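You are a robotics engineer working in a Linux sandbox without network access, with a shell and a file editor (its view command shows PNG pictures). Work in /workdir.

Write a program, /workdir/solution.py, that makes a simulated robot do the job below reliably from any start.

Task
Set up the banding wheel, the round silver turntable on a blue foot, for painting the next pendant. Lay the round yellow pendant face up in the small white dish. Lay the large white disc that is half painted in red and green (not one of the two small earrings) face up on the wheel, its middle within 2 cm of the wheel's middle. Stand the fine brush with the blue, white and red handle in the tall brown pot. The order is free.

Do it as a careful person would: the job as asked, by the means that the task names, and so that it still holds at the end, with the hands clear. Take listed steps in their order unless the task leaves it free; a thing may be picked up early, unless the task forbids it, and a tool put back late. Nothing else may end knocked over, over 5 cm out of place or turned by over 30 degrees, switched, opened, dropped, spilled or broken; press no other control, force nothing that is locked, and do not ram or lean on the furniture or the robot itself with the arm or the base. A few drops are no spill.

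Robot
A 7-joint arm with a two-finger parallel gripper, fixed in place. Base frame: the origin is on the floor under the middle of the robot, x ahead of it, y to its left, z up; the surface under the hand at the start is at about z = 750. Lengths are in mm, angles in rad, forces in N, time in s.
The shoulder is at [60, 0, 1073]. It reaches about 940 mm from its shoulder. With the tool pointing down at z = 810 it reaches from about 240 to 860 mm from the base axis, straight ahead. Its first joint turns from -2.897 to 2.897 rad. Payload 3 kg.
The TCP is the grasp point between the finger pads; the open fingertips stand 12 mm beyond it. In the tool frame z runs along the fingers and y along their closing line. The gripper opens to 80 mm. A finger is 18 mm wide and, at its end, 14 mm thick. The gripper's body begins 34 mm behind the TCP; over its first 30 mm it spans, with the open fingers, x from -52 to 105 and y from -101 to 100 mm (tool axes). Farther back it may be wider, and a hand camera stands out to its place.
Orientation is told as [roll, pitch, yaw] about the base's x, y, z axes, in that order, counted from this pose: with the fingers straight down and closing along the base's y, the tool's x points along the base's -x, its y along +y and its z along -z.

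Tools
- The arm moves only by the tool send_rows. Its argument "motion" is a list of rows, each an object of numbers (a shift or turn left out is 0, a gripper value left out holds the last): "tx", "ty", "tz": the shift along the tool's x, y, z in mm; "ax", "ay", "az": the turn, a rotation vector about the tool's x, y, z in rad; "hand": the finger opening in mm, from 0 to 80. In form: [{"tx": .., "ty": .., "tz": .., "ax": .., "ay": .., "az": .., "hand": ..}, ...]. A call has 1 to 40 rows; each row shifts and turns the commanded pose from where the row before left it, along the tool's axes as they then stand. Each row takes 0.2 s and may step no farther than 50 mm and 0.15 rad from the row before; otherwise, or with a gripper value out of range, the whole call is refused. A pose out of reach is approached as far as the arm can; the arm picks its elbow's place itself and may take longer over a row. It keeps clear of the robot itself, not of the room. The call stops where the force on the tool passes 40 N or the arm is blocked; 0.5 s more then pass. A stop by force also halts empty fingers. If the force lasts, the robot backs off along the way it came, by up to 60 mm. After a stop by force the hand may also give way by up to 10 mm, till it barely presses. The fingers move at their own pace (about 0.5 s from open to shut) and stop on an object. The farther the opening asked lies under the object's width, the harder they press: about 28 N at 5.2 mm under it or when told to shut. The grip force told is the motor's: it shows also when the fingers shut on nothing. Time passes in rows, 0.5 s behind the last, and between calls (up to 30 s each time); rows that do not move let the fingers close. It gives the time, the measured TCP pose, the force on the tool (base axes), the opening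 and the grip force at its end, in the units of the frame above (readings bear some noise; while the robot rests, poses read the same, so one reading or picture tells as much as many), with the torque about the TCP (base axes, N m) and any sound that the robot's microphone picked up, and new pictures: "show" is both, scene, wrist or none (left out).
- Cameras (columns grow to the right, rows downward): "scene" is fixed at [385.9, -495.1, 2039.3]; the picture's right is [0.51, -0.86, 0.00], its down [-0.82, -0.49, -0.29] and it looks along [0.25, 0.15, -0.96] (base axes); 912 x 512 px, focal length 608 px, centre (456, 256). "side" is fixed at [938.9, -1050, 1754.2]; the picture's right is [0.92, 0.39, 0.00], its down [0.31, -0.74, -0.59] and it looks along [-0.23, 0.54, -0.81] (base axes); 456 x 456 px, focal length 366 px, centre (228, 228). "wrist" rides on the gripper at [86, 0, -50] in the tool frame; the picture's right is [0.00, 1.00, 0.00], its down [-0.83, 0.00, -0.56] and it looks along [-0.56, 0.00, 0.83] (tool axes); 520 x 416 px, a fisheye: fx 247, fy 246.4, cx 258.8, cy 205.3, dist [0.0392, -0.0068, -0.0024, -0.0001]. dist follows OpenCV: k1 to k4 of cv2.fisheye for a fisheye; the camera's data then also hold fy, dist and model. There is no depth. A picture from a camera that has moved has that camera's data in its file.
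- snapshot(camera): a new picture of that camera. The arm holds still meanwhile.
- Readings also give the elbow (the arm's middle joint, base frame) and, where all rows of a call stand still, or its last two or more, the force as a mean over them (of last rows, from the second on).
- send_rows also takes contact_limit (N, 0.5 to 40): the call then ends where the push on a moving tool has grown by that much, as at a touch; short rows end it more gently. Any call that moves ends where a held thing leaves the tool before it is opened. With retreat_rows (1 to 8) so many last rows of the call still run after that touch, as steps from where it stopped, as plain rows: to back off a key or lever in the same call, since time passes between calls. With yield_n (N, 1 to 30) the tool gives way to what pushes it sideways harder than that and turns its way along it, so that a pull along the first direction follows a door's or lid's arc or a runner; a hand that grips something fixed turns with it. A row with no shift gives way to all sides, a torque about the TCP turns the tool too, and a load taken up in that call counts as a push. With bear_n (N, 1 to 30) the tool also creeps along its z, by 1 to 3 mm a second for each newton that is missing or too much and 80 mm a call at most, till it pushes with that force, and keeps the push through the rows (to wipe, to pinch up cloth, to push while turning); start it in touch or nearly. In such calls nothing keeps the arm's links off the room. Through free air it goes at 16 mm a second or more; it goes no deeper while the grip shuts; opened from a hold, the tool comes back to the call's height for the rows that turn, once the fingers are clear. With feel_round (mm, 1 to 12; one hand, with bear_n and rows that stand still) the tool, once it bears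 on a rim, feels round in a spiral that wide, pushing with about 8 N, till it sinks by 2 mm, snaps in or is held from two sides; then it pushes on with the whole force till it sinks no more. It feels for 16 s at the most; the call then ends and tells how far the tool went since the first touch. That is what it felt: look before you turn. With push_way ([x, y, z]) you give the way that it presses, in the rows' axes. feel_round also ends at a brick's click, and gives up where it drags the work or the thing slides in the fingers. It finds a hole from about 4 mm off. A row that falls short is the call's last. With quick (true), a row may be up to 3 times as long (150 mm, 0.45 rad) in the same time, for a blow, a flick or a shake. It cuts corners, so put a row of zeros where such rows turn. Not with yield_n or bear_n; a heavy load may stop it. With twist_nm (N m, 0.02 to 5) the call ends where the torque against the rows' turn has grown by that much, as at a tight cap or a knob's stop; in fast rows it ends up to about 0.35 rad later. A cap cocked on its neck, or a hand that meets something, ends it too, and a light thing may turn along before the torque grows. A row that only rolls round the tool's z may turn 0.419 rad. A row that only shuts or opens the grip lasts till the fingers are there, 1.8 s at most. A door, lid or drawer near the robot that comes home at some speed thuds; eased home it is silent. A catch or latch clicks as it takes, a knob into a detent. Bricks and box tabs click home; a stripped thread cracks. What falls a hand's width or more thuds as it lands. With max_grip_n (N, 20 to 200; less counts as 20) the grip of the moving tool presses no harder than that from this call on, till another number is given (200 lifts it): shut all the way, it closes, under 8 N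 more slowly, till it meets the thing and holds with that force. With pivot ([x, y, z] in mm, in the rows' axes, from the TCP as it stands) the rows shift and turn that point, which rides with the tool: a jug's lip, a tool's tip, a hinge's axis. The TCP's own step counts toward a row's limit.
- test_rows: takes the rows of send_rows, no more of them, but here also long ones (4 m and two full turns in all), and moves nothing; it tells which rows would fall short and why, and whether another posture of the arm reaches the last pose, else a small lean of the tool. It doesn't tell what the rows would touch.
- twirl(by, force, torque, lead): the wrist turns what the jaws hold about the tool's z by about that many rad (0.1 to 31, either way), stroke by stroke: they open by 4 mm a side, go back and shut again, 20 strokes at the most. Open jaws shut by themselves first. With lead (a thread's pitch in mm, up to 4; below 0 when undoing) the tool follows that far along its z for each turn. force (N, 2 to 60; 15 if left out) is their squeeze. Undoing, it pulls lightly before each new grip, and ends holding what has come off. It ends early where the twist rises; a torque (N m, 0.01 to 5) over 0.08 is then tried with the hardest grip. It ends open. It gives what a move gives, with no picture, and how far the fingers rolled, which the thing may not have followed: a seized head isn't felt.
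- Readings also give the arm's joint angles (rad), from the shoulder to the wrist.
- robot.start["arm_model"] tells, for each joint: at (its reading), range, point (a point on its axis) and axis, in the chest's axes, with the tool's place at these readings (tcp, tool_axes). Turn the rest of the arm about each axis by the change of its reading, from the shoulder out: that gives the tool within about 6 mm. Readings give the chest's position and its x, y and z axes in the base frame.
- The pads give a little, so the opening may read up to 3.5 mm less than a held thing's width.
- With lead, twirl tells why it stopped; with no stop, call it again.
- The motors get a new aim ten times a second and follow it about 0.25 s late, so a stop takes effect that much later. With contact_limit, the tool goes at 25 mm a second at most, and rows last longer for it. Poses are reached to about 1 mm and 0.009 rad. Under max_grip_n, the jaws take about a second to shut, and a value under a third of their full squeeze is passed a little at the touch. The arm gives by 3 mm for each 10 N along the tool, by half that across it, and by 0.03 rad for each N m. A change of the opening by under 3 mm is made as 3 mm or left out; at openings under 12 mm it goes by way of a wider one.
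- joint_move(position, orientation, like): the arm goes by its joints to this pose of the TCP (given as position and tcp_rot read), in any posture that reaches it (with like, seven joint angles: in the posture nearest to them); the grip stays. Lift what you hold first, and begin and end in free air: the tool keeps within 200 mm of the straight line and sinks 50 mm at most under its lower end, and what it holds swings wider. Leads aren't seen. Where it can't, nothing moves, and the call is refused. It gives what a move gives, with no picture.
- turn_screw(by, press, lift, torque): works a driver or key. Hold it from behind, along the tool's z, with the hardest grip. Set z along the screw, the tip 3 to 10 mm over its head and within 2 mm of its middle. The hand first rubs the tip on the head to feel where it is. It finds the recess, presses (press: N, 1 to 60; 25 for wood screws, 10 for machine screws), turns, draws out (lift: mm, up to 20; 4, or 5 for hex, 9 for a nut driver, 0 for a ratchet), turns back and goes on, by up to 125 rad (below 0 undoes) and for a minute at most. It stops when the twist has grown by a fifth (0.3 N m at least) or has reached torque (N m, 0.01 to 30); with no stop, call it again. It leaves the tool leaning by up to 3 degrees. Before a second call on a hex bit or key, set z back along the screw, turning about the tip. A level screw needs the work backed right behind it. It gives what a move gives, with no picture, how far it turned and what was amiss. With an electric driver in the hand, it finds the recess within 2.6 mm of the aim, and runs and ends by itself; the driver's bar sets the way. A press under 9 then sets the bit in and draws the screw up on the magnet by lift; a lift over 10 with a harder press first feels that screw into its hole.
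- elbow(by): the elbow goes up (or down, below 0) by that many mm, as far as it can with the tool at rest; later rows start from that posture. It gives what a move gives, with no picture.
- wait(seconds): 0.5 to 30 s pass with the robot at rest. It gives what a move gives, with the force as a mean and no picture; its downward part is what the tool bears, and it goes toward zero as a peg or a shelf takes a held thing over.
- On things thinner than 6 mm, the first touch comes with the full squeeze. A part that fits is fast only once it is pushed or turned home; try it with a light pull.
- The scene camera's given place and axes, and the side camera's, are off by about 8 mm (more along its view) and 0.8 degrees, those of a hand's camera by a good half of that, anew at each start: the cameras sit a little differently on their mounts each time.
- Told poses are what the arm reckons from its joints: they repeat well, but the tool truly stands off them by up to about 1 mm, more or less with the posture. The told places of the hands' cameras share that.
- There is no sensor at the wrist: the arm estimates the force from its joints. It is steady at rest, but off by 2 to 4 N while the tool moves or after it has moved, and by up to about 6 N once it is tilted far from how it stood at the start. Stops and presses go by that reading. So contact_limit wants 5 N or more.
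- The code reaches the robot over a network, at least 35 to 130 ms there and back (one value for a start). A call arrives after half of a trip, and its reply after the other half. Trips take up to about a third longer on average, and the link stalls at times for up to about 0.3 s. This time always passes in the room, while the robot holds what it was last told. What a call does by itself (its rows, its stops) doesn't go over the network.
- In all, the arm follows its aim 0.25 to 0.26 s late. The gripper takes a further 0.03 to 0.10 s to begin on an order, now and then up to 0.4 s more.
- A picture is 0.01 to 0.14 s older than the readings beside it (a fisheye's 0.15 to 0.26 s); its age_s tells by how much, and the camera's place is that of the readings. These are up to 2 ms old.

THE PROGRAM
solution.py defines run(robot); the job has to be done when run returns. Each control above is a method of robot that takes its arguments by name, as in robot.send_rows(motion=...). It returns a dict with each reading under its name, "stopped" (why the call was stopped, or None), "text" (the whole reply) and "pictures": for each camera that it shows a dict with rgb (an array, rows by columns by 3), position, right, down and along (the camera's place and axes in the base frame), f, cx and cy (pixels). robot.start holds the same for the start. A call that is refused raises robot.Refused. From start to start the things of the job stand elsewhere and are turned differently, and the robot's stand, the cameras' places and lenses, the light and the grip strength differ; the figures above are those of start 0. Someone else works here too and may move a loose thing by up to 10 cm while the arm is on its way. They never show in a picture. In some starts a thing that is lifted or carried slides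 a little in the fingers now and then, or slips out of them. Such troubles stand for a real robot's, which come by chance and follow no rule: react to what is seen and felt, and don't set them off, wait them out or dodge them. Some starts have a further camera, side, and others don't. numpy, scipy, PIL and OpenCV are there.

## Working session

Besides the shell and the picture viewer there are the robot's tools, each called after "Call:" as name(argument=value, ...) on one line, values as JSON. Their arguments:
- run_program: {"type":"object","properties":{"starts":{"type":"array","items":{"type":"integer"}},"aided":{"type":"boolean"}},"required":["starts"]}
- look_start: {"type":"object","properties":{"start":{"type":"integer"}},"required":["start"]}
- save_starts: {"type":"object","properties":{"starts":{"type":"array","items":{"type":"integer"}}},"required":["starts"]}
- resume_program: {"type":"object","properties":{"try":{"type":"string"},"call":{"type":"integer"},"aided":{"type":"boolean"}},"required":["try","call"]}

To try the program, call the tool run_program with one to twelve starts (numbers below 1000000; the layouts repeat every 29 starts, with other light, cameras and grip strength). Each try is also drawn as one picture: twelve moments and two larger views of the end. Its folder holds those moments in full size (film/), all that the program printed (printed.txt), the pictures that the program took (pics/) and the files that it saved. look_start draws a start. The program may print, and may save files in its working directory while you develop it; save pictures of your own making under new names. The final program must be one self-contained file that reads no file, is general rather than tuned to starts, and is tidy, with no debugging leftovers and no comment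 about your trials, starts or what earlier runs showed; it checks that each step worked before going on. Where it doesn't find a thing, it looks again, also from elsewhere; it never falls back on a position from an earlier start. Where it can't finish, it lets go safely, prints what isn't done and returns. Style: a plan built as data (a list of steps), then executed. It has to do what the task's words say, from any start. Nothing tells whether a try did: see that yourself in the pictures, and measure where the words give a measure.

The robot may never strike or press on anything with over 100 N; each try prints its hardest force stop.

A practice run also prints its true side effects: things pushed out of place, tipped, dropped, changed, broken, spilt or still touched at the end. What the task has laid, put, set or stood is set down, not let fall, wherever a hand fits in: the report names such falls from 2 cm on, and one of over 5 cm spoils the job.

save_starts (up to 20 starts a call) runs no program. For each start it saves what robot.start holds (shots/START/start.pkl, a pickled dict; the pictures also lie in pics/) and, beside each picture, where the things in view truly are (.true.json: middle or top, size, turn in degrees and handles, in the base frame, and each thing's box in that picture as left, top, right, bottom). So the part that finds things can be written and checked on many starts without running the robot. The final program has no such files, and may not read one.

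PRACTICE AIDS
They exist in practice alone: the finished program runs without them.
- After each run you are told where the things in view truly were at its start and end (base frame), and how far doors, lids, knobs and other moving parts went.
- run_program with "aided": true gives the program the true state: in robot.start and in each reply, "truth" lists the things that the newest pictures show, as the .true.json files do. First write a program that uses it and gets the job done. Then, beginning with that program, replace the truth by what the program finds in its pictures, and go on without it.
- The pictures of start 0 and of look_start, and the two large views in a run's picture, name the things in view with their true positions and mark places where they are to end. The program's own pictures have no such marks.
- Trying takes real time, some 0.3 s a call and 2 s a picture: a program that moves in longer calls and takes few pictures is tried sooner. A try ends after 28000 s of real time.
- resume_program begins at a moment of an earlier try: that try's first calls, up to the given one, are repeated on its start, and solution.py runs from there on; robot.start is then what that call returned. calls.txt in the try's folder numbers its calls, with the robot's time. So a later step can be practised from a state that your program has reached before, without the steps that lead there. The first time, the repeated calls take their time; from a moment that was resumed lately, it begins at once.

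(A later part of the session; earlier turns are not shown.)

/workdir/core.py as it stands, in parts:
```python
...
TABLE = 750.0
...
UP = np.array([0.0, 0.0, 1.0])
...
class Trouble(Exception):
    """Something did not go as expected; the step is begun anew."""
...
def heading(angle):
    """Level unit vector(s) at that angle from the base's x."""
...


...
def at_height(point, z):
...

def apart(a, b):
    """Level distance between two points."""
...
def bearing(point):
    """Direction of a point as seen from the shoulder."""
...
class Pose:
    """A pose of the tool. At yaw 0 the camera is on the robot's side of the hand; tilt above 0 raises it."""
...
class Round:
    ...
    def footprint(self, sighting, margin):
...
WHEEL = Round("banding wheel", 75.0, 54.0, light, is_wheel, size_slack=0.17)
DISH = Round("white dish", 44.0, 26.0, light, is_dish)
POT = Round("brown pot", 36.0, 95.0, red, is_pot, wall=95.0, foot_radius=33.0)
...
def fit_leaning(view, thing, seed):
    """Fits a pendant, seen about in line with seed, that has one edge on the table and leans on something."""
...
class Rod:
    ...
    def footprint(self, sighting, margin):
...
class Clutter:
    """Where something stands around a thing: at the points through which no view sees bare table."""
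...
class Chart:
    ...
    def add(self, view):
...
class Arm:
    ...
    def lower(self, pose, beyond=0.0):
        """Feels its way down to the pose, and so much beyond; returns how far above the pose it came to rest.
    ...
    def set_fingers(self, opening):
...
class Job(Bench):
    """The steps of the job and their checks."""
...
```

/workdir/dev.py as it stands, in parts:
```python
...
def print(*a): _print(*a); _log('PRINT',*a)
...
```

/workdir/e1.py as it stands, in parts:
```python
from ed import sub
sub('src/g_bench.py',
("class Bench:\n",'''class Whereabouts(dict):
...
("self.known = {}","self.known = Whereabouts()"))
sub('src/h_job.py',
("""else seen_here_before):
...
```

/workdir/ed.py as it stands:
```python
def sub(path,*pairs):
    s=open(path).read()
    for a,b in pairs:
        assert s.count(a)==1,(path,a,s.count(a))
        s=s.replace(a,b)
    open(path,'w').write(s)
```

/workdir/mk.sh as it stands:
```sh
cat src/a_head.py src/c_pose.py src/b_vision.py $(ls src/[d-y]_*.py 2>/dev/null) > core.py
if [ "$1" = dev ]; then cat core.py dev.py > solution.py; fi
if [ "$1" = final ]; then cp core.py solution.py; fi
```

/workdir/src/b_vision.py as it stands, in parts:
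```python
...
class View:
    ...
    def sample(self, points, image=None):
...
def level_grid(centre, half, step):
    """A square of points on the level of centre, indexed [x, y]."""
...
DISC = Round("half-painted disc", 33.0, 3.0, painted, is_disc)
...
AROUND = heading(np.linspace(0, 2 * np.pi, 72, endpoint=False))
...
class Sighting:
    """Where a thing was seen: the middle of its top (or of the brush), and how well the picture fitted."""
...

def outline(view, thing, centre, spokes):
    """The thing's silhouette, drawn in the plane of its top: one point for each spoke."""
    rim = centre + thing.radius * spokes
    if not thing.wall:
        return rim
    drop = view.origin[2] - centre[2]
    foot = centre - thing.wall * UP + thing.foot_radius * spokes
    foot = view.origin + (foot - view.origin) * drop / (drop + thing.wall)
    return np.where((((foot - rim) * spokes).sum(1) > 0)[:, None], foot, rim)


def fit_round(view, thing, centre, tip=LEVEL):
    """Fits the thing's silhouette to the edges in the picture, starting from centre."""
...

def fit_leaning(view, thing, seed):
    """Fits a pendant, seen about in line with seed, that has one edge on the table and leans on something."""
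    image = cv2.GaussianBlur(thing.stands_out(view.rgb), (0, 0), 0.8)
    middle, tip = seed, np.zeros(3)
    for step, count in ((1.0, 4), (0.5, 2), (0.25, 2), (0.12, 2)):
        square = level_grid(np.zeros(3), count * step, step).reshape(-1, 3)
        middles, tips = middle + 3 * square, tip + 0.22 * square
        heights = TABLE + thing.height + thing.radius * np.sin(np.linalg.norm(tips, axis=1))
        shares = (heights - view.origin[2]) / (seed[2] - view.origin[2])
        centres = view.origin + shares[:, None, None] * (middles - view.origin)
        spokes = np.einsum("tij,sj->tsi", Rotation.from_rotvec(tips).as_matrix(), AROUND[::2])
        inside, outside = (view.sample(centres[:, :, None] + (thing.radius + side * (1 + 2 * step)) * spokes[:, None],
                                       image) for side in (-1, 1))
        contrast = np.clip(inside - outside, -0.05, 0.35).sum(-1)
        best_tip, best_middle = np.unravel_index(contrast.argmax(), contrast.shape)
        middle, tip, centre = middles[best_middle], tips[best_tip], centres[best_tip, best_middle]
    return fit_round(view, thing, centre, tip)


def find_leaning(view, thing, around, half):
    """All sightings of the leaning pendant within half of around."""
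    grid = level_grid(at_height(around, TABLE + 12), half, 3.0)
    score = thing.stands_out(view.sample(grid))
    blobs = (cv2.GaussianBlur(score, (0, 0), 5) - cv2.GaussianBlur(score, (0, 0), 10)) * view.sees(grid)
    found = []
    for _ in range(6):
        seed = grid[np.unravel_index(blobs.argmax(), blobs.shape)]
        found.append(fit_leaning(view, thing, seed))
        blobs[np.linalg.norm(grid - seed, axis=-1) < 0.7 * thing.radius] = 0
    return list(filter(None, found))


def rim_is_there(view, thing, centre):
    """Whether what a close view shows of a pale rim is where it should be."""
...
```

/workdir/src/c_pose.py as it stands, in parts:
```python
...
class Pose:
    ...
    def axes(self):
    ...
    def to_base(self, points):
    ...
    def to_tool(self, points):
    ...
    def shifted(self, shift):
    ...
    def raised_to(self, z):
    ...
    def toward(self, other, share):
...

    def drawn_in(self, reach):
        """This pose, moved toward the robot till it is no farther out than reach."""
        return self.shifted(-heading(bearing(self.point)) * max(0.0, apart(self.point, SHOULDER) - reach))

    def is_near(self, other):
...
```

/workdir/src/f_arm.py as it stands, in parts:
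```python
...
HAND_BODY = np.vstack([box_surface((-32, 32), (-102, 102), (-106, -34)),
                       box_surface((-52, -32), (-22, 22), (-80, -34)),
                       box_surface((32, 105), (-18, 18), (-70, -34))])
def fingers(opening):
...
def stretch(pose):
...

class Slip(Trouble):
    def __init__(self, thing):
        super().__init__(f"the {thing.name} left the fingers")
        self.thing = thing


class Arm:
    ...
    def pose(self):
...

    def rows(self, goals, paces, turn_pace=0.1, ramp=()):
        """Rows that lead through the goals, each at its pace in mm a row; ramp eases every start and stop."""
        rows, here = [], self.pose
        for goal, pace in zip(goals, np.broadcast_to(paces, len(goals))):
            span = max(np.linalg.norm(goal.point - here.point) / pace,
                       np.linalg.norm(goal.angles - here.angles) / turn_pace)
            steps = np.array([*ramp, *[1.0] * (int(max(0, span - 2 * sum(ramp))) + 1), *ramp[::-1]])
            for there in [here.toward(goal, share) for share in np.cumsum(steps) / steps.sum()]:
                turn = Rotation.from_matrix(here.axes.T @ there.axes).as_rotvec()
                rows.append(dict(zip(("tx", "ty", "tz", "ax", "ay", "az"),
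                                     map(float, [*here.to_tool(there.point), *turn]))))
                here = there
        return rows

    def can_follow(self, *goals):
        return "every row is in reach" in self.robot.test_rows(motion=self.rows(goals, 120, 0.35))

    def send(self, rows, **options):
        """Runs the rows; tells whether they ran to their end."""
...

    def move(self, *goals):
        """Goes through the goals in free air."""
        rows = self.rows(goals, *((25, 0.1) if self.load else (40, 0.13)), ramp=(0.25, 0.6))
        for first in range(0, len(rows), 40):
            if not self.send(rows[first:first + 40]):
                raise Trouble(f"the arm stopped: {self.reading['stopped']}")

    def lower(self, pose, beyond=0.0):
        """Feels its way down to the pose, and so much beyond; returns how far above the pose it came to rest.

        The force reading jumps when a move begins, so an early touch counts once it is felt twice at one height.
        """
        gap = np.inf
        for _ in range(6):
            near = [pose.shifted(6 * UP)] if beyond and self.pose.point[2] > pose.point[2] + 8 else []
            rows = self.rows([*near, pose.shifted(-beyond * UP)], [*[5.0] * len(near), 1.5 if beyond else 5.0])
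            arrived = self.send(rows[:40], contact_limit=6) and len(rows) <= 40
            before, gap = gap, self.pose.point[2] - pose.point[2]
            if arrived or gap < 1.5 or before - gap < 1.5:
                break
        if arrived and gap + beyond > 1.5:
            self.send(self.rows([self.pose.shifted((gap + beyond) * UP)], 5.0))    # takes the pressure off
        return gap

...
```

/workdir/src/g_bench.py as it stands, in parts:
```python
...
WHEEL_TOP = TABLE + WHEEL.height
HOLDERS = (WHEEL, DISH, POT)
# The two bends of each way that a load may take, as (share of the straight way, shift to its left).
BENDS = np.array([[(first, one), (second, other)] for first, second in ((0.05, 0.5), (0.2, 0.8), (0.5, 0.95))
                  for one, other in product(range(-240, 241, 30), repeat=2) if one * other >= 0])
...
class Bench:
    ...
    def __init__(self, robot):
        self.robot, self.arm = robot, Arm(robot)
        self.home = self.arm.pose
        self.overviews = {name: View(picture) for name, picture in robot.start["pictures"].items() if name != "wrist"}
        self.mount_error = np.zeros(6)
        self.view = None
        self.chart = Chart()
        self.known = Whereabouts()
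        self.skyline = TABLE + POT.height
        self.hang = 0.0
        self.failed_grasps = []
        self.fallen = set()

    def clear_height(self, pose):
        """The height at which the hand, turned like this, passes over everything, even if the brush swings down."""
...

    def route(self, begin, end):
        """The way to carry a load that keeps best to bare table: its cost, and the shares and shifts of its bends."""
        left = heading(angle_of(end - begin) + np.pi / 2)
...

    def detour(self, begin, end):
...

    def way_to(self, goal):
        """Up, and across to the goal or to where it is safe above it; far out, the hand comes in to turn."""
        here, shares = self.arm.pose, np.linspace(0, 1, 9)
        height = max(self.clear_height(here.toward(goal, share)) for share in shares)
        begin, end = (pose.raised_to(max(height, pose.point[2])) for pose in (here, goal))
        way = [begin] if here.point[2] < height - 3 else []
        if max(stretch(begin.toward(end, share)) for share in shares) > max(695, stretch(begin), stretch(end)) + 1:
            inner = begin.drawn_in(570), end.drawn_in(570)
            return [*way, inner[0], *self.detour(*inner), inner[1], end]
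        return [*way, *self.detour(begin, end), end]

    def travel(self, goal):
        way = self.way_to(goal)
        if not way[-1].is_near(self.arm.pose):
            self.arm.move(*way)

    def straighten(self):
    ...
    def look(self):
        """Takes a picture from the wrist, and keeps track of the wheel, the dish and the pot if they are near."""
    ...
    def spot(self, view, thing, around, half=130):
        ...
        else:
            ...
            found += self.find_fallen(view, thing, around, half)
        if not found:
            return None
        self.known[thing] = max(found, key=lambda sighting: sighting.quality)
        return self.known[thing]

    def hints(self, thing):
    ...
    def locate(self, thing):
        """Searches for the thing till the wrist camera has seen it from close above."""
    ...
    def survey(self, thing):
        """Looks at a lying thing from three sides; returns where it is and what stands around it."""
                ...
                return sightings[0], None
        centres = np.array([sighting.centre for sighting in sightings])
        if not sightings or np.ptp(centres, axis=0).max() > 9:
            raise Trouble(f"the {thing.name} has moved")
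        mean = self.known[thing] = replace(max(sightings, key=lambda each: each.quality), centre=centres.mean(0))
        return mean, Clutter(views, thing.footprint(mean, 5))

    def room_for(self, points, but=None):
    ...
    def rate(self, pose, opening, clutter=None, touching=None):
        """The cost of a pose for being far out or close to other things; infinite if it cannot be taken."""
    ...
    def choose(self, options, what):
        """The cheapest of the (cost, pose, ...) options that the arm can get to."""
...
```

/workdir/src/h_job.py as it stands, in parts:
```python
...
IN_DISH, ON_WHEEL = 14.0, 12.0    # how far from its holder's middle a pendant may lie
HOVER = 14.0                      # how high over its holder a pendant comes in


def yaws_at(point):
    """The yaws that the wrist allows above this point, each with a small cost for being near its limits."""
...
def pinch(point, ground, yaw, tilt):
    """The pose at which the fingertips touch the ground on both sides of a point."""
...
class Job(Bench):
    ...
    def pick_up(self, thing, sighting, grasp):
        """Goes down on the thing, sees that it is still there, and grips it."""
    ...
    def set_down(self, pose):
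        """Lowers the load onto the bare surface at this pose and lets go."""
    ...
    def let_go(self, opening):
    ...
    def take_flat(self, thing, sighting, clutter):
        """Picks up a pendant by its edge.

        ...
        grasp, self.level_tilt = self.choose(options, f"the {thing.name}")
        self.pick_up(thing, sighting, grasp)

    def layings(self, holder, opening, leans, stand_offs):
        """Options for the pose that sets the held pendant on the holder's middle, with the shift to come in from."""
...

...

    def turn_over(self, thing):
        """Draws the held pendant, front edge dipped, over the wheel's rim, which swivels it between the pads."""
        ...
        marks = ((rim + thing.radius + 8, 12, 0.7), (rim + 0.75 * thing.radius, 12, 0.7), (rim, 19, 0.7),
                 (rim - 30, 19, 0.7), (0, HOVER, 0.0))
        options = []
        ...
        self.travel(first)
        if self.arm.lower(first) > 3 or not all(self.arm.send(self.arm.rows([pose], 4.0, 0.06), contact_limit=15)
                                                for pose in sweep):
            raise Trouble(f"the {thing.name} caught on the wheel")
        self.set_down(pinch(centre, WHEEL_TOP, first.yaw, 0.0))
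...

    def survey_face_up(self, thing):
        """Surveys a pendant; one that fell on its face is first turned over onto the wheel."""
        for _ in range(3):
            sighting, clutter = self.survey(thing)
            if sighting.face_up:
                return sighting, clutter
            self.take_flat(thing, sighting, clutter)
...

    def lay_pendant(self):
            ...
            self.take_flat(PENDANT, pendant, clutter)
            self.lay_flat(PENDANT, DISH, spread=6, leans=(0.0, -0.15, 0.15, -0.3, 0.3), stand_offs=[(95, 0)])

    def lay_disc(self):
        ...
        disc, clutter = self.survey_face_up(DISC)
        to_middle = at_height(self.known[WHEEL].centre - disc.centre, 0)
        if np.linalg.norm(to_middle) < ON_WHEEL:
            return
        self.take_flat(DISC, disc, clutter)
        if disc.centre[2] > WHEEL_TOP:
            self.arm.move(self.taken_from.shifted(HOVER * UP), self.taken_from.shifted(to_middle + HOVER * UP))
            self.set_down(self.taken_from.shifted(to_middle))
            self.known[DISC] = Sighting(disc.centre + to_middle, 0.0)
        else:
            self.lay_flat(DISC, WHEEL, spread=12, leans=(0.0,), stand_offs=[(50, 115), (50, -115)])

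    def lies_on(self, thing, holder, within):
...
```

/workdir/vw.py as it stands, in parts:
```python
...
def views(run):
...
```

View /workdir/v/a.png

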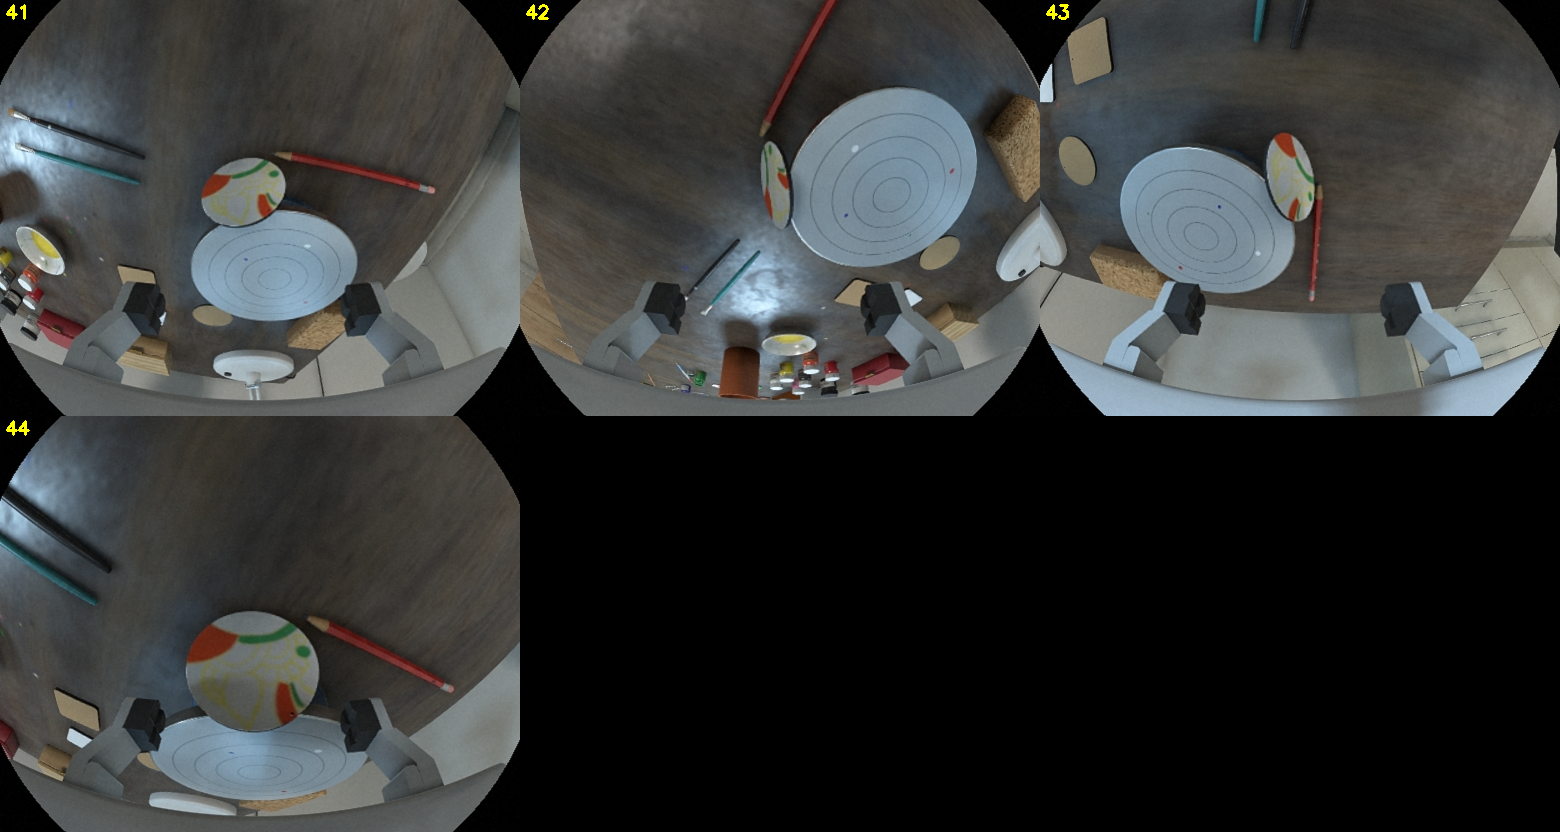

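```bash
cd /workdir; cp -r src src_v1; cat > e2.py <<'E'
from ed import sub
sub('src/f_arm.py',
('''    def rows(self, goals, paces, turn_pace=0.1, ramp=()):
        """Rows that lead through the goals, each at its pace in mm a row; ramp eases every start and stop."""
        rows, here = [], self.pose
        for goal, pace in zip(goals, np.broadcast_to(paces, len(goals))):
            span = max(np.linalg.norm(goal.point - here.point) / pace,
                       np.linalg.norm(goal.angles - here.angles) / turn_pace)
            steps = np.array([*ramp, *[1.0] * (int(max(0, span - 2 * sum(ramp))) + 1), *ramp[::-1]])
            for there in [here.toward(goal, share) for share in np.cumsum(steps) / steps.sum()]:
                turn = Rotation.from_matrix(here.axes.T @ there.axes).as_rotvec()
                rows.append(dict(zip(("tx", "ty", "tz", "ax", "ay", "az"),
                                     map(float, [*here.to_tool(there.point), *turn]))))
                here = there
        return rows

    def can_follow(self, *goals):
        return "every row is in reach" in self.robot.test_rows(motion=self.rows(goals, 120, 0.35))
''','''    def path(self, goals, paces, turn_pace=0.1, ramp=()):
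        """Poses that lead through the goals, each at its pace in mm a row; ramp eases every start and stop."""
        path = [self.pose]
        for goal, pace in zip(goals, np.broadcast_to(paces, len(goals))):
            here = path[-1]
            span = max(np.linalg.norm(goal.point - here.point) / pace,
                       np.linalg.norm(goal.angles - here.angles) / turn_pace)
            steps = np.array([*ramp, *[1.0] * (int(max(0, span - 2 * sum(ramp))) + 1), *ramp[::-1]])
            path += [here.toward(goal, share) for share in np.cumsum(steps) / steps.sum()]
        return path

    def free_path(self, *goals):
        return self.path(goals, *((25, 0.1) if self.load else (40, 0.13)), ramp=(0.25, 0.6))

    def can_follow(self, *goals):
        return "every row is in reach" in self.robot.test_rows(motion=rows_along(self.path(goals, 120, 0.35)))
'''),
('''    def move(self, *goals):
        """Goes through the goals in free air."""
        rows = self.rows(goals, *((25, 0.1) if self.load else (40, 0.13)), ramp=(0.25, 0.6))
''','''    def move(self, *goals):
        """Goes through the goals in free air."""
        self.follow(self.free_path(*goals))

    def follow(self, path):
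        rows = rows_along(path)
'''),
('''rows = self.rows([*near, pose.shifted(-beyond * UP)], [*[5.0] * len(near), 1.5 if beyond else 5.0])''',
 '''paces = [*[5.0] * len(near), 1.5 if beyond else 5.0]
            rows = rows_along(self.path([*near, pose.shifted(-beyond * UP)], paces))'''),
('''self.send(self.rows([self.pose.shifted((gap + beyond) * UP)], 5.0))    # takes''','''self.send(rows_along(self.path([self.pose.shifted((gap + beyond) * UP)], 5.0)))    # takes'''),
('''class Slip(Trouble):''','''def rows_along(path):
    """The rows that lead from each pose to the next."""
    steps = ([*here.to_tool(there.point), *Rotation.from_matrix(here.axes.T @ there.axes).as_rotvec()]
             for here, there in zip(path, path[1:]))
    return [dict(zip(("tx", "ty", "tz", "ax", "ay", "az"), map(float, step))) for step in steps]


class Slip(Trouble):'''))
sub('src/g_bench.py',
('''HOLDERS = (WHEEL, DISH, POT)
''','''HOLDERS = (WHEEL, DISH, POT)
CARRYING_LEVEL = TABLE + 45    # over the paint jars, and low enough for a pendant to take no harm if it slips
'''),
('''        self.hang = 0.0
''','''        self.hang = 0.0          # how far the held brush can swing down
        self.held_edge = None    # the held pendant's edge, in the tool's frame
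'''),
('''    def route(self, begin, end):''','''    def carrying_height(self, pose):
        """The least height at which the hand and its pendant clear what stands under them at this pose."""
        points = pose.to_base(np.vstack([HAND_BODY, fingers(self.arm.opening), self.held_edge]))
        floor = np.full(len(points), CARRYING_LEVEL)
        for holder in filter(self.known.__contains__, HOLDERS):
            centre = self.known[holder].centre
            top = self.skyline if holder is POT else centre[2]
            near = np.linalg.norm((points - centre)[:, :2], axis=1) < holder.radius + 22 + (top - centre[2]) / 2
            floor[near] = np.maximum(floor[near], top + 10)
        return pose.point[2] + (floor - points[:, 2]).max()

    def route(self, begin, end):'''),
('''    def way_to(self, goal):
        """Up, and across to the goal or to where it is safe above it; far out, the hand comes in to turn."""
        here, shares = self.arm.pose, np.linspace(0, 1, 9)
        height = max(self.clear_height(here.toward(goal, share)) for share in shares)
        begin, end = (pose.raised_to(max(height, pose.point[2])) for pose in (here, goal))
        way = [begin] if here.point[2] < height - 3 else []
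        if max(stretch(begin.toward(end, share)) for share in shares) > max(695, stretch(begin), stretch(end)) + 1:
            inner = begin.drawn_in(570), end.drawn_in(570)
            return [*way, inner[0], *self.detour(*inner), inner[1], end]
        return [*way, *self.detour(begin, end), end]

    def travel(self, goal):
        way = self.way_to(goal)
        if not way[-1].is_near(self.arm.pose):
            self.arm.move(*way)
''','''    def way_across(self, begin, end):
        """The goals that lead from begin to end; far out, the hand comes in to turn."""
        if max(map(stretch, begin.poses_to(end))) > max(695, stretch(begin), stretch(end)) + 1:
            inner = begin.drawn_in(570), end.drawn_in(570)
            return [inner[0], *self.detour(*inner), inner[1], end]
        return [*self.detour(begin, end), end]

    def way_to(self, goal):
        """Up, and across to the goal or to where it is safe above it."""
        here = self.arm.pose
        height = max(map(self.clear_height, here.poses_to(goal)))
        begin, end = (pose.raised_to(max(height, pose.point[2])) for pose in (here, goal))
        return ([begin] if here.point[2] < height - 3 else []) + self.way_across(begin, end)

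    def carry(self, goal):
        """Takes the held pendant to the goal or to just above it, as low as the things on the way allow."""
        here = self.arm.pose
        path = self.arm.free_path(*self.way_across(here, goal))
        needs = np.array([self.carrying_height(pose) for pose in path])
        needs[[0, -1]] = np.maximum(needs[[0, -1]], [here.point[2], goal.point[2]])
        counts = np.arange(len(path))
        heights = (needs - 8 * np.abs(counts - counts[:, None])).max(1)
        lifted, *path = (pose.raised_to(height) for pose, height in zip(path, heights))
        self.arm.follow(self.arm.free_path(lifted) + path)

    def travel(self, goal):
        if isinstance(self.arm.load, Round):
            self.carry(goal)
        elif not (way := self.way_to(goal))[-1].is_near(self.arm.pose):
            self.arm.move(*way)
'''),
('''        centres = np.array([sighting.centre for sighting in sightings])
        if not sightings or np.ptp(centres, axis=0).max() > 9:
            raise Trouble(f"the {thing.name} has moved")
        mean = self.known[thing] = replace(max(sightings, key=lambda each: each.quality), centre=centres.mean(0))
        return mean, Clutter(views, thing.footprint(mean, 5))
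''','''        best = max(sightings, key=lambda each: each.quality, default=None)
        if best and np.any(best.tip):
            sightings = [best := fit_leaning(views, thing if best.face_up else thing.back, best.centre)]
        if not best or np.ptp(centres := [each.centre for each in sightings], axis=0).max() > 9:
            raise Trouble(f"the {thing.name} has moved")
        mean = self.known[thing] = replace(best, centre=np.mean(centres, 0))
        return mean, Clutter(views, thing.footprint(mean, 5))
'''))
sub('src/c_pose.py',
('''    def drawn_in(self, reach):''','''    def poses_to(self, other):
        return [self.toward(other, share) for share in np.linspace(0, 1, 9)]

    def drawn_in(self, reach):'''))
E
python3 e2.py; python3 --version
```

```text
Python 3.13.15
```

```bash
cd /workdir; cat > e3.py <<'E'
from ed import sub
s=open('src/b_vision.py').read()
a=s.index('def fit_leaning('); b=s.index('def find_leaning(')
s=s[:a]+'''def fit_leaning(views, thing, seed):
    """Fits a pendant, seen about in line with seed, that has one edge on the table and leans on something."""
    images = [cv2.GaussianBlur(thing.stands_out(view.rgb), (0, 0), 0.8) for view in views]
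    eye = np.mean([view.origin for view in views], 0)
    middle, tip = seed, np.zeros(3)
    for step, count in ((1.0, 6), (0.5, 2), (0.25, 2), (0.12, 2)):
        square = level_grid(np.zeros(3), count * step, step).reshape(-1, 3)
        middles, tips = middle + 3 * square, tip + 0.22 * square
        tips = tips[np.linalg.norm(tips, axis=1) < 1.45]
        heights = TABLE + thing.height + thing.radius * np.sin(np.linalg.norm(tips, axis=1))
        centres = eye + ((heights - eye[2]) / (seed[2] - eye[2]))[:, None, None] * (middles - eye)
        spokes = np.einsum("tij,sj->tsi", Rotation.from_rotvec(tips).as_matrix(), AROUND[::3])
        inside, outside = (centres[:, :, None] + (thing.radius + side * (1 + 2 * step)) * spokes[:, None]
                           for side in (-1, 1))
        contrast = sum(np.clip(view.sample(inside, image) - view.sample(outside, image), -0.05, 0.35).sum(-1)
                       for view, image in zip(views, images))
        best_tip, best_middle = np.unravel_index(contrast.argmax(), contrast.shape)
        middle, tip, centre = middles[best_middle], tips[best_tip], centres[best_tip, best_middle]
    return best_of(fit_round(view, thing, centre, tip) for view in views)


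'''+s[b:]
open('src/b_vision.py','w').write(s)
sub('src/b_vision.py',
('found.append(fit_leaning(view, thing, seed))','found.append(fit_leaning([view], thing, seed))'),
('''def outline(view''','''def best_of(sightings):
    return max(filter(None, sightings), key=lambda sighting: sighting.quality, default=None)


def outline(view'''))
sub('src/g_bench.py',
('''        best = max(sightings, key=lambda each: each.quality, default=None)
        if best and np.any(best.tip):
            sightings = [best := fit_leaning(views, thing if best.face_up else thing.back, best.centre)]
        if not best or np.ptp(centres := [each.centre for each in sightings], axis=0).max() > 9:
            raise Trouble(f"the {thing.name} has moved")
        mean = self.known[thing] = replace(best, centre=np.mean(centres, 0))
''','''        best = best_of(sightings)
        if best and np.any(best.tip):
            best = fit_leaning(views, thing, best.centre)
            sightings = [best]
        if not best or np.ptp([each.centre for each in sightings], axis=0).max() > 9:
            raise Trouble(f"the {thing.name} has moved")
        mean = self.known[thing] = replace(best, centre=np.mean([each.centre for each in sightings], 0))
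'''),
('''        if not found:
            return None
        self.known[thing] = max(found, key=lambda sighting: sighting.quality)
        return self.known[thing]
''','''        if found:
            self.known[thing] = best_of(found)
        return best_of(found)
'''))
s=open('src/h_job.py').read()
a=s.index('    def layings('); b=s.index('    def turn_over(')
s=s[:a]+'''    def layings(self, holder, opening, leans):
        """Options for the pose that sets the held pendant on the holder's middle."""
        centre = self.known[holder].centre
        for (cost, yaw), lean in product(yaws_at(centre), leans):
            pose = pinch(centre, centre[2], yaw, self.level_tilt + lean)
            yield cost + abs(yaw - self.arm.pose.yaw) + 20 * abs(lean) + self.rate(pose, opening, None, holder), pose

    def lay_flat(self, thing, holder, spread, leans):
        """Sets the held pendant down on the middle of the holder, leaning it by one of leans if need be."""
        opening = 2 * thing.radius + spread
        for _ in range(5):
            centre = self.known[holder].centre
            pose, = self.choose(self.layings(holder, opening, leans), f"the {holder.name}")
            self.travel(pose)
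            if (rim_is_there(self.look(), holder, centre) and -8 < self.arm.lower(pose, beyond=9) < 10
                    and rim_is_there(self.look(), holder, centre)):
                self.let_go(opening)
                self.known[thing] = Sighting(centre, 0.0)
                return
            self.locate(holder)
        raise Trouble(f"the {thing.name} could not be set down on the {holder.name}")

'''+s[b:]
open('src/h_job.py','w').write(s)
sub('src/h_job.py',
('''        self.pick_up(thing, sighting, grasp)

    def layings''','''        edge = sighting.centre + thing.radius * Rotation.from_rotvec(sighting.tip).apply(AROUND)
        self.held_edge = grasp.to_tool(edge - thing.height * UP)
        self.pick_up(thing, sighting, grasp)

    def layings'''),
('''        if self.arm.lower(first) > 3 or not all(self.arm.send(self.arm.rows([pose], 4.0, 0.06), contact_limit=15)
                                                for pose in sweep):
''','''        strokes = (rows_along(self.arm.path([pose], 4.0, 0.06)) for pose in sweep)
        if self.arm.lower(first) > 3 or not all(self.arm.send(rows, contact_limit=15) for rows in strokes):
'''),
('''        """Surveys a pendant; one that fell on its face is first turned over onto the wheel."""
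        for _ in range(3):
            sighting, clutter = self.survey(thing)
            if sighting.face_up:
''','''        """Surveys a pendant; one that fell on its face or stands on edge is first turned over onto the wheel."""
        for _ in range(3):
            sighting, clutter = self.survey(thing)
            if sighting.face_up and np.linalg.norm(sighting.tip) < 0.65:
'''),
('leans=(0.0, -0.15, 0.15, -0.3, 0.3), stand_offs=[(95, 0)])','leans=(0.0, -0.15, 0.15, -0.3, 0.3))'),
('''        to_middle = at_height(self.known[WHEEL].centre - disc.centre, 0)
        if np.linalg.norm(to_middle) < ON_WHEEL:
            return
        self.take_flat(DISC, disc, clutter)
        if disc.centre[2] > WHEEL_TOP:
            self.arm.move(self.taken_from.shifted(HOVER * UP), self.taken_from.shifted(to_middle + HOVER * UP))
            self.set_down(self.taken_from.shifted(to_middle))
            self.known[DISC] = Sighting(disc.centre + to_middle, 0.0)
        else:
            self.lay_flat(DISC, WHEEL, spread=12, leans=(0.0,), stand_offs=[(50, 115), (50, -115)])
''','''        if apart(disc.centre, self.known[WHEEL].centre) > ON_WHEEL:
            self.take_flat(DISC, disc, clutter)
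            self.lay_flat(DISC, WHEEL, spread=12, leans=(0.0,))
'''),
('''HOVER = 14.0                      # how high over its holder a pendant comes in
''',''),
('(0, HOVER, 0.0))','(0, 14, 0.0))'))
E
python3 e3.py; sh mk.sh dev; cat > t29.py <<'E'
from vw import *
import time
V=views('043_start140')
for i in (41,45,49,52,55,58,61,64):
    t=time.time()
    c=np.array([390,555,753.])
    ss=[best_of(find_leaning(v,DISC,c,130)) for v in V[i:i+3]]; t1=time.time()-t
    b=best_of(ss); j=fit_leaning(V[i:i+3],DISC,b.centre)
    print(i,V[i].truth['half-painted pendant']['centre'],[s and (np.round(s.tip[:2],1).tolist(),round(float(s.quality),2)) for s in ss],j and (j.centre.round(1),j.tip.round(2),round(j.quality,2)),round(t1,1))
E
python3 t29.py
```

```text
41 [387.0, 548.0, 782.0] [([1.2, -0.4], 0.99), ([-1.4, 0.0], 0.86), ([-0.7, 0.7], 0.98)] (array([386.7, 546.9, 783.6]), array([ 1.16, -0.36,  0.  ]), np.float64(1.0)) 2.5
45 [388.0, 548.0, 782.0] [([1.2, -0.3], 1.0), None, ([-0.9, 0.7], 0.95)] (array([387.7, 546.9, 783.2]), array([ 1.18, -0.33,  0.  ]), np.float64(1.0)) 2.4
49 [389.0, 547.0, 782.0] [([1.2, -0.3], 0.99), ([-1.3, -0.1], 0.73), ([1.2, -0.3], 0.98)] (array([388.9, 546.8, 783.4]), array([ 1.18, -0.3 ,  0.  ]), np.float64(1.0)) 2.5
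52 [389.0, 547.0, 782.0] [([1.2, -0.3], 1.0), ([-1.4, -0.0], 0.73), ([-0.7, 0.7], 0.98)] (array([388.7, 546.8, 783.4]), array([ 1.18, -0.33,  0.  ]), np.float64(1.0)) 2.5
55 [389.0, 547.0, 782.0] [([1.2, -0.3], 0.99), ([-1.4, -0.0], 0.67), ([-0.7, 0.6], 0.97)] (array([388.4, 546.7, 783.7]), array([ 1.18, -0.33,  0.  ]), np.float64(1.0)) 2.5
58 [389.0, 547.0, 782.0] [([1.2, -0.3], 0.99), None, ([-0.7, 0.7], 0.98)] (array([388.9, 546.7, 783.4]), array([ 1.18, -0.33,  0.  ]), np.float64(1.0)) 2.5
61 [389.0, 547.0, 782.0] [([1.2, -0.3], 1.0), ([-1.4, -0.0], 0.81), ([1.2, -0.3], 0.98)] (array([388.4, 546.7, 783.3]), array([ 1.18, -0.33,  0.  ]), np.float64(1.0)) 2.6
64 [389.0, 547.0, 782.0] [([1.2, -0.3], 0.99), ([-1.4, 0.0], 0.76), ([-0.7, 0.7], 0.99)] (array([388.6, 546.5, 783.4]), array([ 1.18, -0.33,  0.  ]), np.float64(1.0)) 2.5
```

```bash
cd /workdir; cat > exp11.py <<'E'

_lay=Job.lay_flat
def _lay2(self,thing,holder,spread,leans):
    seed=int(abs(self.home.point[0]*10)+abs(self.known[DISH].centre[0]))
    done=self.__dict__.setdefault('tested',set())
    if thing not in done:
        done.add(thing); rng=np.random.default_rng(seed+int(thing.radius))
        c=self.known[WHEEL].centre; way=heading(bearing(c)+np.pi+rng.uniform(0.2,1.2)); off=rng.uniform(3,22)
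        self.carry(Pose(at_height(c+way*(75+off),800),self.arm.pose.yaw,self.arm.pose.tilt))
        print('test release',thing.name,round(off)); self.arm.set_fingers(80); raise Slip(thing)
    _lay(self,thing,holder,spread,leans)
Job.lay_flat=_lay2
E
cat core.py exp11.py dev.py > solution.py
```

```text
(no output)
```

Call:
run_program(starts=[141,142,144,147,149,150], aided=true)

```text
start 141: the program ran to its end; ended at 387 s after 173 calls; force stops 0; side effects: ring pendant tipped; picture: runs/051_start141/film.png
truly, at the start (base frame, mm): yellow pendant middle [310.0, 665.0, 805.0], turned -133.0 degrees; mixing dish middle [614.0, 428.0, 763.0], turned 49.0 degrees; half-painted pendant middle [585.0, 287.0, 751.0], turned 5.0 degrees; banding wheel top top [332.0, 629.0, 804.0], turned -45.0 degrees; fine paint brush middle [818.0, 153.0, 753.0], turned 162.0 degrees; brush pot middle [723.0, 320.0, 797.0], turned -128.0 degrees; bangle stand middle [1282.0, 235.0, 865.0], turned -45.0 degrees
truly, at the end (base frame, mm): yellow pendant middle [355.0, 586.0, 832.0], turned 118.0 degrees; mixing dish middle [614.0, 428.0, 763.0], turned 49.0 degrees; half-painted pendant middle [585.0, 287.0, 751.0], turned 5.0 degrees; banding wheel top top [332.0, 629.0, 804.0], turned -37.0 degrees; fine paint brush middle [718.0, 342.0, 835.0], turned 112.0 degrees; brush pot middle [723.0, 320.0, 797.0], turned -128.0 degrees; bangle stand middle [1282.0, 235.0, 865.0], turned -45.0 degrees
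truly, parts that move: banding wheel turns from 0 (shut) to 360 (open) degrees: 0 at the start, -0.3 to 8.4 on the way, 8.4 at the end; plain jewellery box lid turns from 0 (shut) to 105 (open) degrees: -0 at the start, -0 to -0 on the way, -0 at the end
test release yellow pendant 7
Again (lay the yellow pendant in the dish): the yellow pendant left the fingers
Again (lay the yellow pendant in the dish): the yellow pendant does not show where it was
Again (lay the yellow pendant in the dish): the yellow pendant left the fingers
Again (lay the yellow pendant in the dish): the yellow pendant is nowhere to be seen
Again (lay the yellow pendant in the dish): the yellow pendant is nowhere to be seen
Again (lay the half-painted disc on the wheel): the wheel is not free
Again (lay the half-painted disc on the wheel): the wheel is not free
Again (lay the half-painted disc on the wheel): the wheel is not free
Again (lay the half-painted disc on the wheel): the wheel is not free
Again (lay the half-painted disc on the wheel): the wheel is not free
Again (lay the half-painted disc on the wheel): the wheel is not free
Again (lay the half-painted disc on the wheel): the wheel is not free
Again (lay the half-painted disc on the wheel): the wheel is not free
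Again (lay the half-painted disc on the wheel): the wheel is not free
Again (lay the half-painted disc on the wheel): the wheel is not free
Again (lay the half-painted disc on the wheel): the wheel is not free
Again (lay the half-painted disc on the wheel): the wheel is not free
Not done: lay the yellow pendant in the dish
Not done: lay the half-painted disc on the wheel

start 142: the program ran to its end; ended at 448 s after 190 calls; force stops 0; side effects: none; picture: runs/051_start142/film.png
truly, at the start (base frame, mm): yellow pendant middle [747.0, 199.0, 805.0], turned -67.0 degrees; mixing dish middle [786.0, -191.0, 763.0], turned 168.0 degrees; half-painted pendant middle [710.0, -314.0, 751.0], turned 59.0 degrees; banding wheel top top [730.0, 210.0, 804.0], turned -90.0 degrees; fine paint brush middle [736.0, -470.0, 753.0], turned 117.0 degrees; brush pot middle [822.0, -329.0, 797.0], turned 131.0 degrees; bangle stand middle [1123.0, -740.0, 865.0], turned -90.0 degrees; flat paint brush middle [655.0, -15.0, 754.0], turned -98.0 degrees; resin brush middle [688.0, -15.0, 753.0], turned -94.0 degrees; banding wheel middle [730.0, 210.0, 798.0], turned to 0.0 degrees (shut 0.0, open 360.0)
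truly, at the end (base frame, mm): yellow pendant middle [786.0, -191.0, 755.0], turned -63.0 degrees; mixing dish middle [786.0, -191.0, 763.0], turned 168.0 degrees; half-painted pendant middle [736.0, 230.0, 805.0], turned -123.0 degrees; banding wheel top top [737.0, 242.0, 804.0], turned -99.0 degrees; fine paint brush middle [828.0, -350.0, 834.0], turned -75.0 degrees; brush pot middle [822.0, -329.0, 797.0], turned 131.0 degrees; bangle stand middle [1123.0, -740.0, 865.0], turned -90.0 degrees; flat paint brush middle [655.0, -15.0, 754.0], turned -98.0 degrees; resin brush middle [689.0, -16.0, 753.0], turned -91.0 degrees
truly, parts that move: banding wheel turns from 0 (shut) to 360 (open) degrees: 0 at the start, -15.4 to 1.6 on the way, -10.7 at the end
Again (lay the yellow pendant in the dish): the yellow pendant does not show where it was
test release yellow pendant 15
Again (lay the yellow pendant in the dish): the yellow pendant left the fingers
test release half-painted disc 6
Again (lay the half-painted disc on the wheel): the half-painted disc left the fingers
Again (lay the half-painted disc on the wheel): the half-painted disc left the fingers

start 144: the program ran to its end; ended at 337 s after 151 calls; force stops 0; side effects: none; picture: runs/051_start144/film.png
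truly, at the start (base frame, mm): yellow pendant middle [595.0, 262.0, 805.0], turned 167.0 degrees; mixing dish middle [709.0, -46.0, 763.0], turned -107.0 degrees; half-painted pendant middle [552.0, -219.0, 751.0], turned 111.0 degrees; banding wheel top top [630.0, 260.0, 804.0], turned -90.0 degrees; fine paint brush middle [636.0, -420.0, 753.0], turned 117.0 degrees; brush pot middle [566.0, -108.0, 797.0], turned -179.0 degrees; bangle stand middle [1055.0, -709.0, 865.0], turned -99.0 degrees
truly, at the end (base frame, mm): yellow pendant middle [710.0, -46.0, 755.0], turned 150.0 degrees; mixing dish middle [710.0, -46.0, 763.0], turned -107.0 degrees; half-painted pendant middle [626.0, 252.0, 805.0], turned 120.0 degrees; banding wheel top top [631.0, 261.0, 804.0], turned -112.0 degrees; fine paint brush middle [570.0, -86.0, 835.0], turned 71.0 degrees; brush pot middle [566.0, -108.0, 797.0], turned -179.0 degrees; bangle stand middle [1055.0, -709.0, 865.0], turned -99.0 degrees
truly, parts that move: banding wheel turns from 0 (shut) to 360 (open) degrees: -0 at the start, -24.5 to 14.3 on the way, -21.6 at the end
test release yellow pendant 15
Again (lay the yellow pendant in the dish): the yellow pendant left the fingers
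test release half-painted disc 5
Again (lay the half-painted disc on the wheel): the half-painted disc left the fingers
Again (lay the half-painted disc on the wheel): the half-painted disc does not show where it was

start 147: the program ran to its end; ended at 394 s after 171 calls; force stops 0; side effects: none; picture: runs/051_start147/film.png
truly, at the start (base frame, mm): yellow pendant middle [296.0, 694.0, 805.0], turned 73.0 degrees; mixing dish middle [573.0, 481.0, 763.0], turned -29.0 degrees; half-painted pendant middle [646.0, 161.0, 751.0], turned 151.0 degrees; banding wheel top top [297.0, 665.0, 804.0], turned -45.0 degrees; fine paint brush middle [782.0, 188.0, 753.0], turned 162.0 degrees; brush pot middle [617.0, 317.0, 797.0], turned 6.0 degrees; bangle stand middle [1275.0, 247.0, 865.0], turned 143.0 degrees
truly, at the end (base frame, mm): yellow pendant middle [573.0, 481.0, 755.0], turned -140.0 degrees; mixing dish middle [573.0, 481.0, 763.0], turned -29.0 degrees; half-painted pendant middle [292.0, 670.0, 805.0], turned -154.0 degrees; banding wheel top top [297.0, 665.0, 804.0], turned -38.0 degrees; fine paint brush middle [595.0, 392.0, 835.0], turned 118.0 degrees; brush pot middle [602.0, 370.0, 797.0], turned 6.0 degrees; bangle stand middle [1275.0, 247.0, 865.0], turned 143.0 degrees
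truly, parts that move: banding wheel turns from 0 (shut) to 360 (open) degrees: 0 at the start, -0.4 to 7 on the way, 6.7 at the end
test release yellow pendant 10
Again (lay the yellow pendant in the dish): the yellow pendant left the fingers
Again (lay the yellow pendant in the dish): the yellow pendant does not show where it was
test release half-painted disc 20
Again (lay the half-painted disc on the wheel): the half-painted disc left the fingers

start 149: the program ran to its end; ended at 368 s after 168 calls; force stops 0; side effects: none; picture: runs/051_start149/film.png
truly, at the start (base frame, mm): yellow pendant middle [346.0, 643.0, 805.0], turned -101.0 degrees; mixing dish middle [597.0, 482.0, 763.0], turned -175.0 degrees; half-painted pendant middle [764.0, 72.0, 751.0], turned -129.0 degrees; banding wheel top top [332.0, 629.0, 804.0], turned -45.0 degrees; fine paint brush middle [818.0, 153.0, 753.0], turned 162.0 degrees; brush pot middle [580.0, 296.0, 797.0], turned -64.0 degrees; bangle stand middle [1322.0, 239.0, 865.0], turned -44.0 degrees
truly, at the end (base frame, mm): yellow pendant middle [597.0, 482.0, 755.0], turned 32.0 degrees; mixing dish middle [597.0, 482.0, 763.0], turned -175.0 degrees; half-painted pendant middle [329.0, 637.0, 805.0], turned -113.0 degrees; banding wheel top top [333.0, 630.0, 804.0], turned -38.0 degrees; fine paint brush middle [570.0, 316.0, 834.0], turned 113.0 degrees; brush pot middle [580.0, 296.0, 797.0], turned -64.0 degrees; bangle stand middle [1322.0, 239.0, 865.0], turned -44.0 degrees
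truly, parts that move: banding wheel turns from 0 (shut) to 360 (open) degrees: 0 at the start, -0.2 to 14.2 on the way, 6.5 at the end
Again (lay the yellow pendant in the dish): the yellow pendant does not show where it was
test release yellow pendant 10
Again (lay the yellow pendant in the dish): the yellow pendant left the fingers
test release half-painted disc 15
Again (lay the half-painted disc on the wheel): the half-painted disc left the fingers

start 150: the program ran to its end; ended at 497 s after 210 calls; force stops 0; side effects: none; picture: runs/051_start150/film.png
truly, at the start (base frame, mm): yellow pendant middle [288.0, 646.0, 805.0], turned 128.0 degrees; mixing dish middle [574.0, 506.0, 763.0], turned 3.0 degrees; half-painted pendant middle [503.0, 339.0, 751.0], turned -4.0 degrees; banding wheel top top [297.0, 665.0, 804.0], turned -45.0 degrees; fine paint brush middle [782.0, 188.0, 753.0], turned 162.0 degrees; brush pot middle [692.0, 307.0, 797.0], turned 105.0 degrees; bangle stand middle [1283.0, 282.0, 865.0], turned 122.0 degrees; flat paint brush middle [403.0, 453.0, 754.0], turned -53.0 degrees; resin brush middle [426.0, 476.0, 753.0], turned -49.0 degrees
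truly, at the end (base frame, mm): yellow pendant middle [571.0, 509.0, 755.0], turned 135.0 degrees; mixing dish middle [571.0, 509.0, 763.0], turned 3.0 degrees; half-painted pendant middle [298.0, 664.0, 805.0], turned 124.0 degrees; banding wheel top top [297.0, 665.0, 804.0], turned -49.0 degrees; fine paint brush middle [686.0, 329.0, 834.0], turned 108.0 degrees; brush pot middle [692.0, 307.0, 797.0], turned 105.0 degrees; bangle stand middle [1283.0, 282.0, 865.0], turned 122.0 degrees; flat paint brush middle [403.0, 453.0, 754.0], turned -53.0 degrees; resin brush middle [432.0, 479.0, 753.0], turned -58.0 degrees
truly, parts that move: banding wheel turns from 0 (shut) to 360 (open) degrees: -0 at the start, -5 to 2.2 on the way, -4.1 at the end
Again (lay the yellow pendant in the dish): the yellow pendant does not show where it was
test release yellow pendant 11
Again (lay the yellow pendant in the dish): the yellow pendant left the fingers
Again (lay the yellow pendant in the dish): the yellow pendant does not show where it was
test release half-painted disc 11
Again (lay the half-painted disc on the wheel): the half-painted disc left the fingers
Again (lay the half-painted disc on the wheel): the half-painted disc does not show where it was
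```

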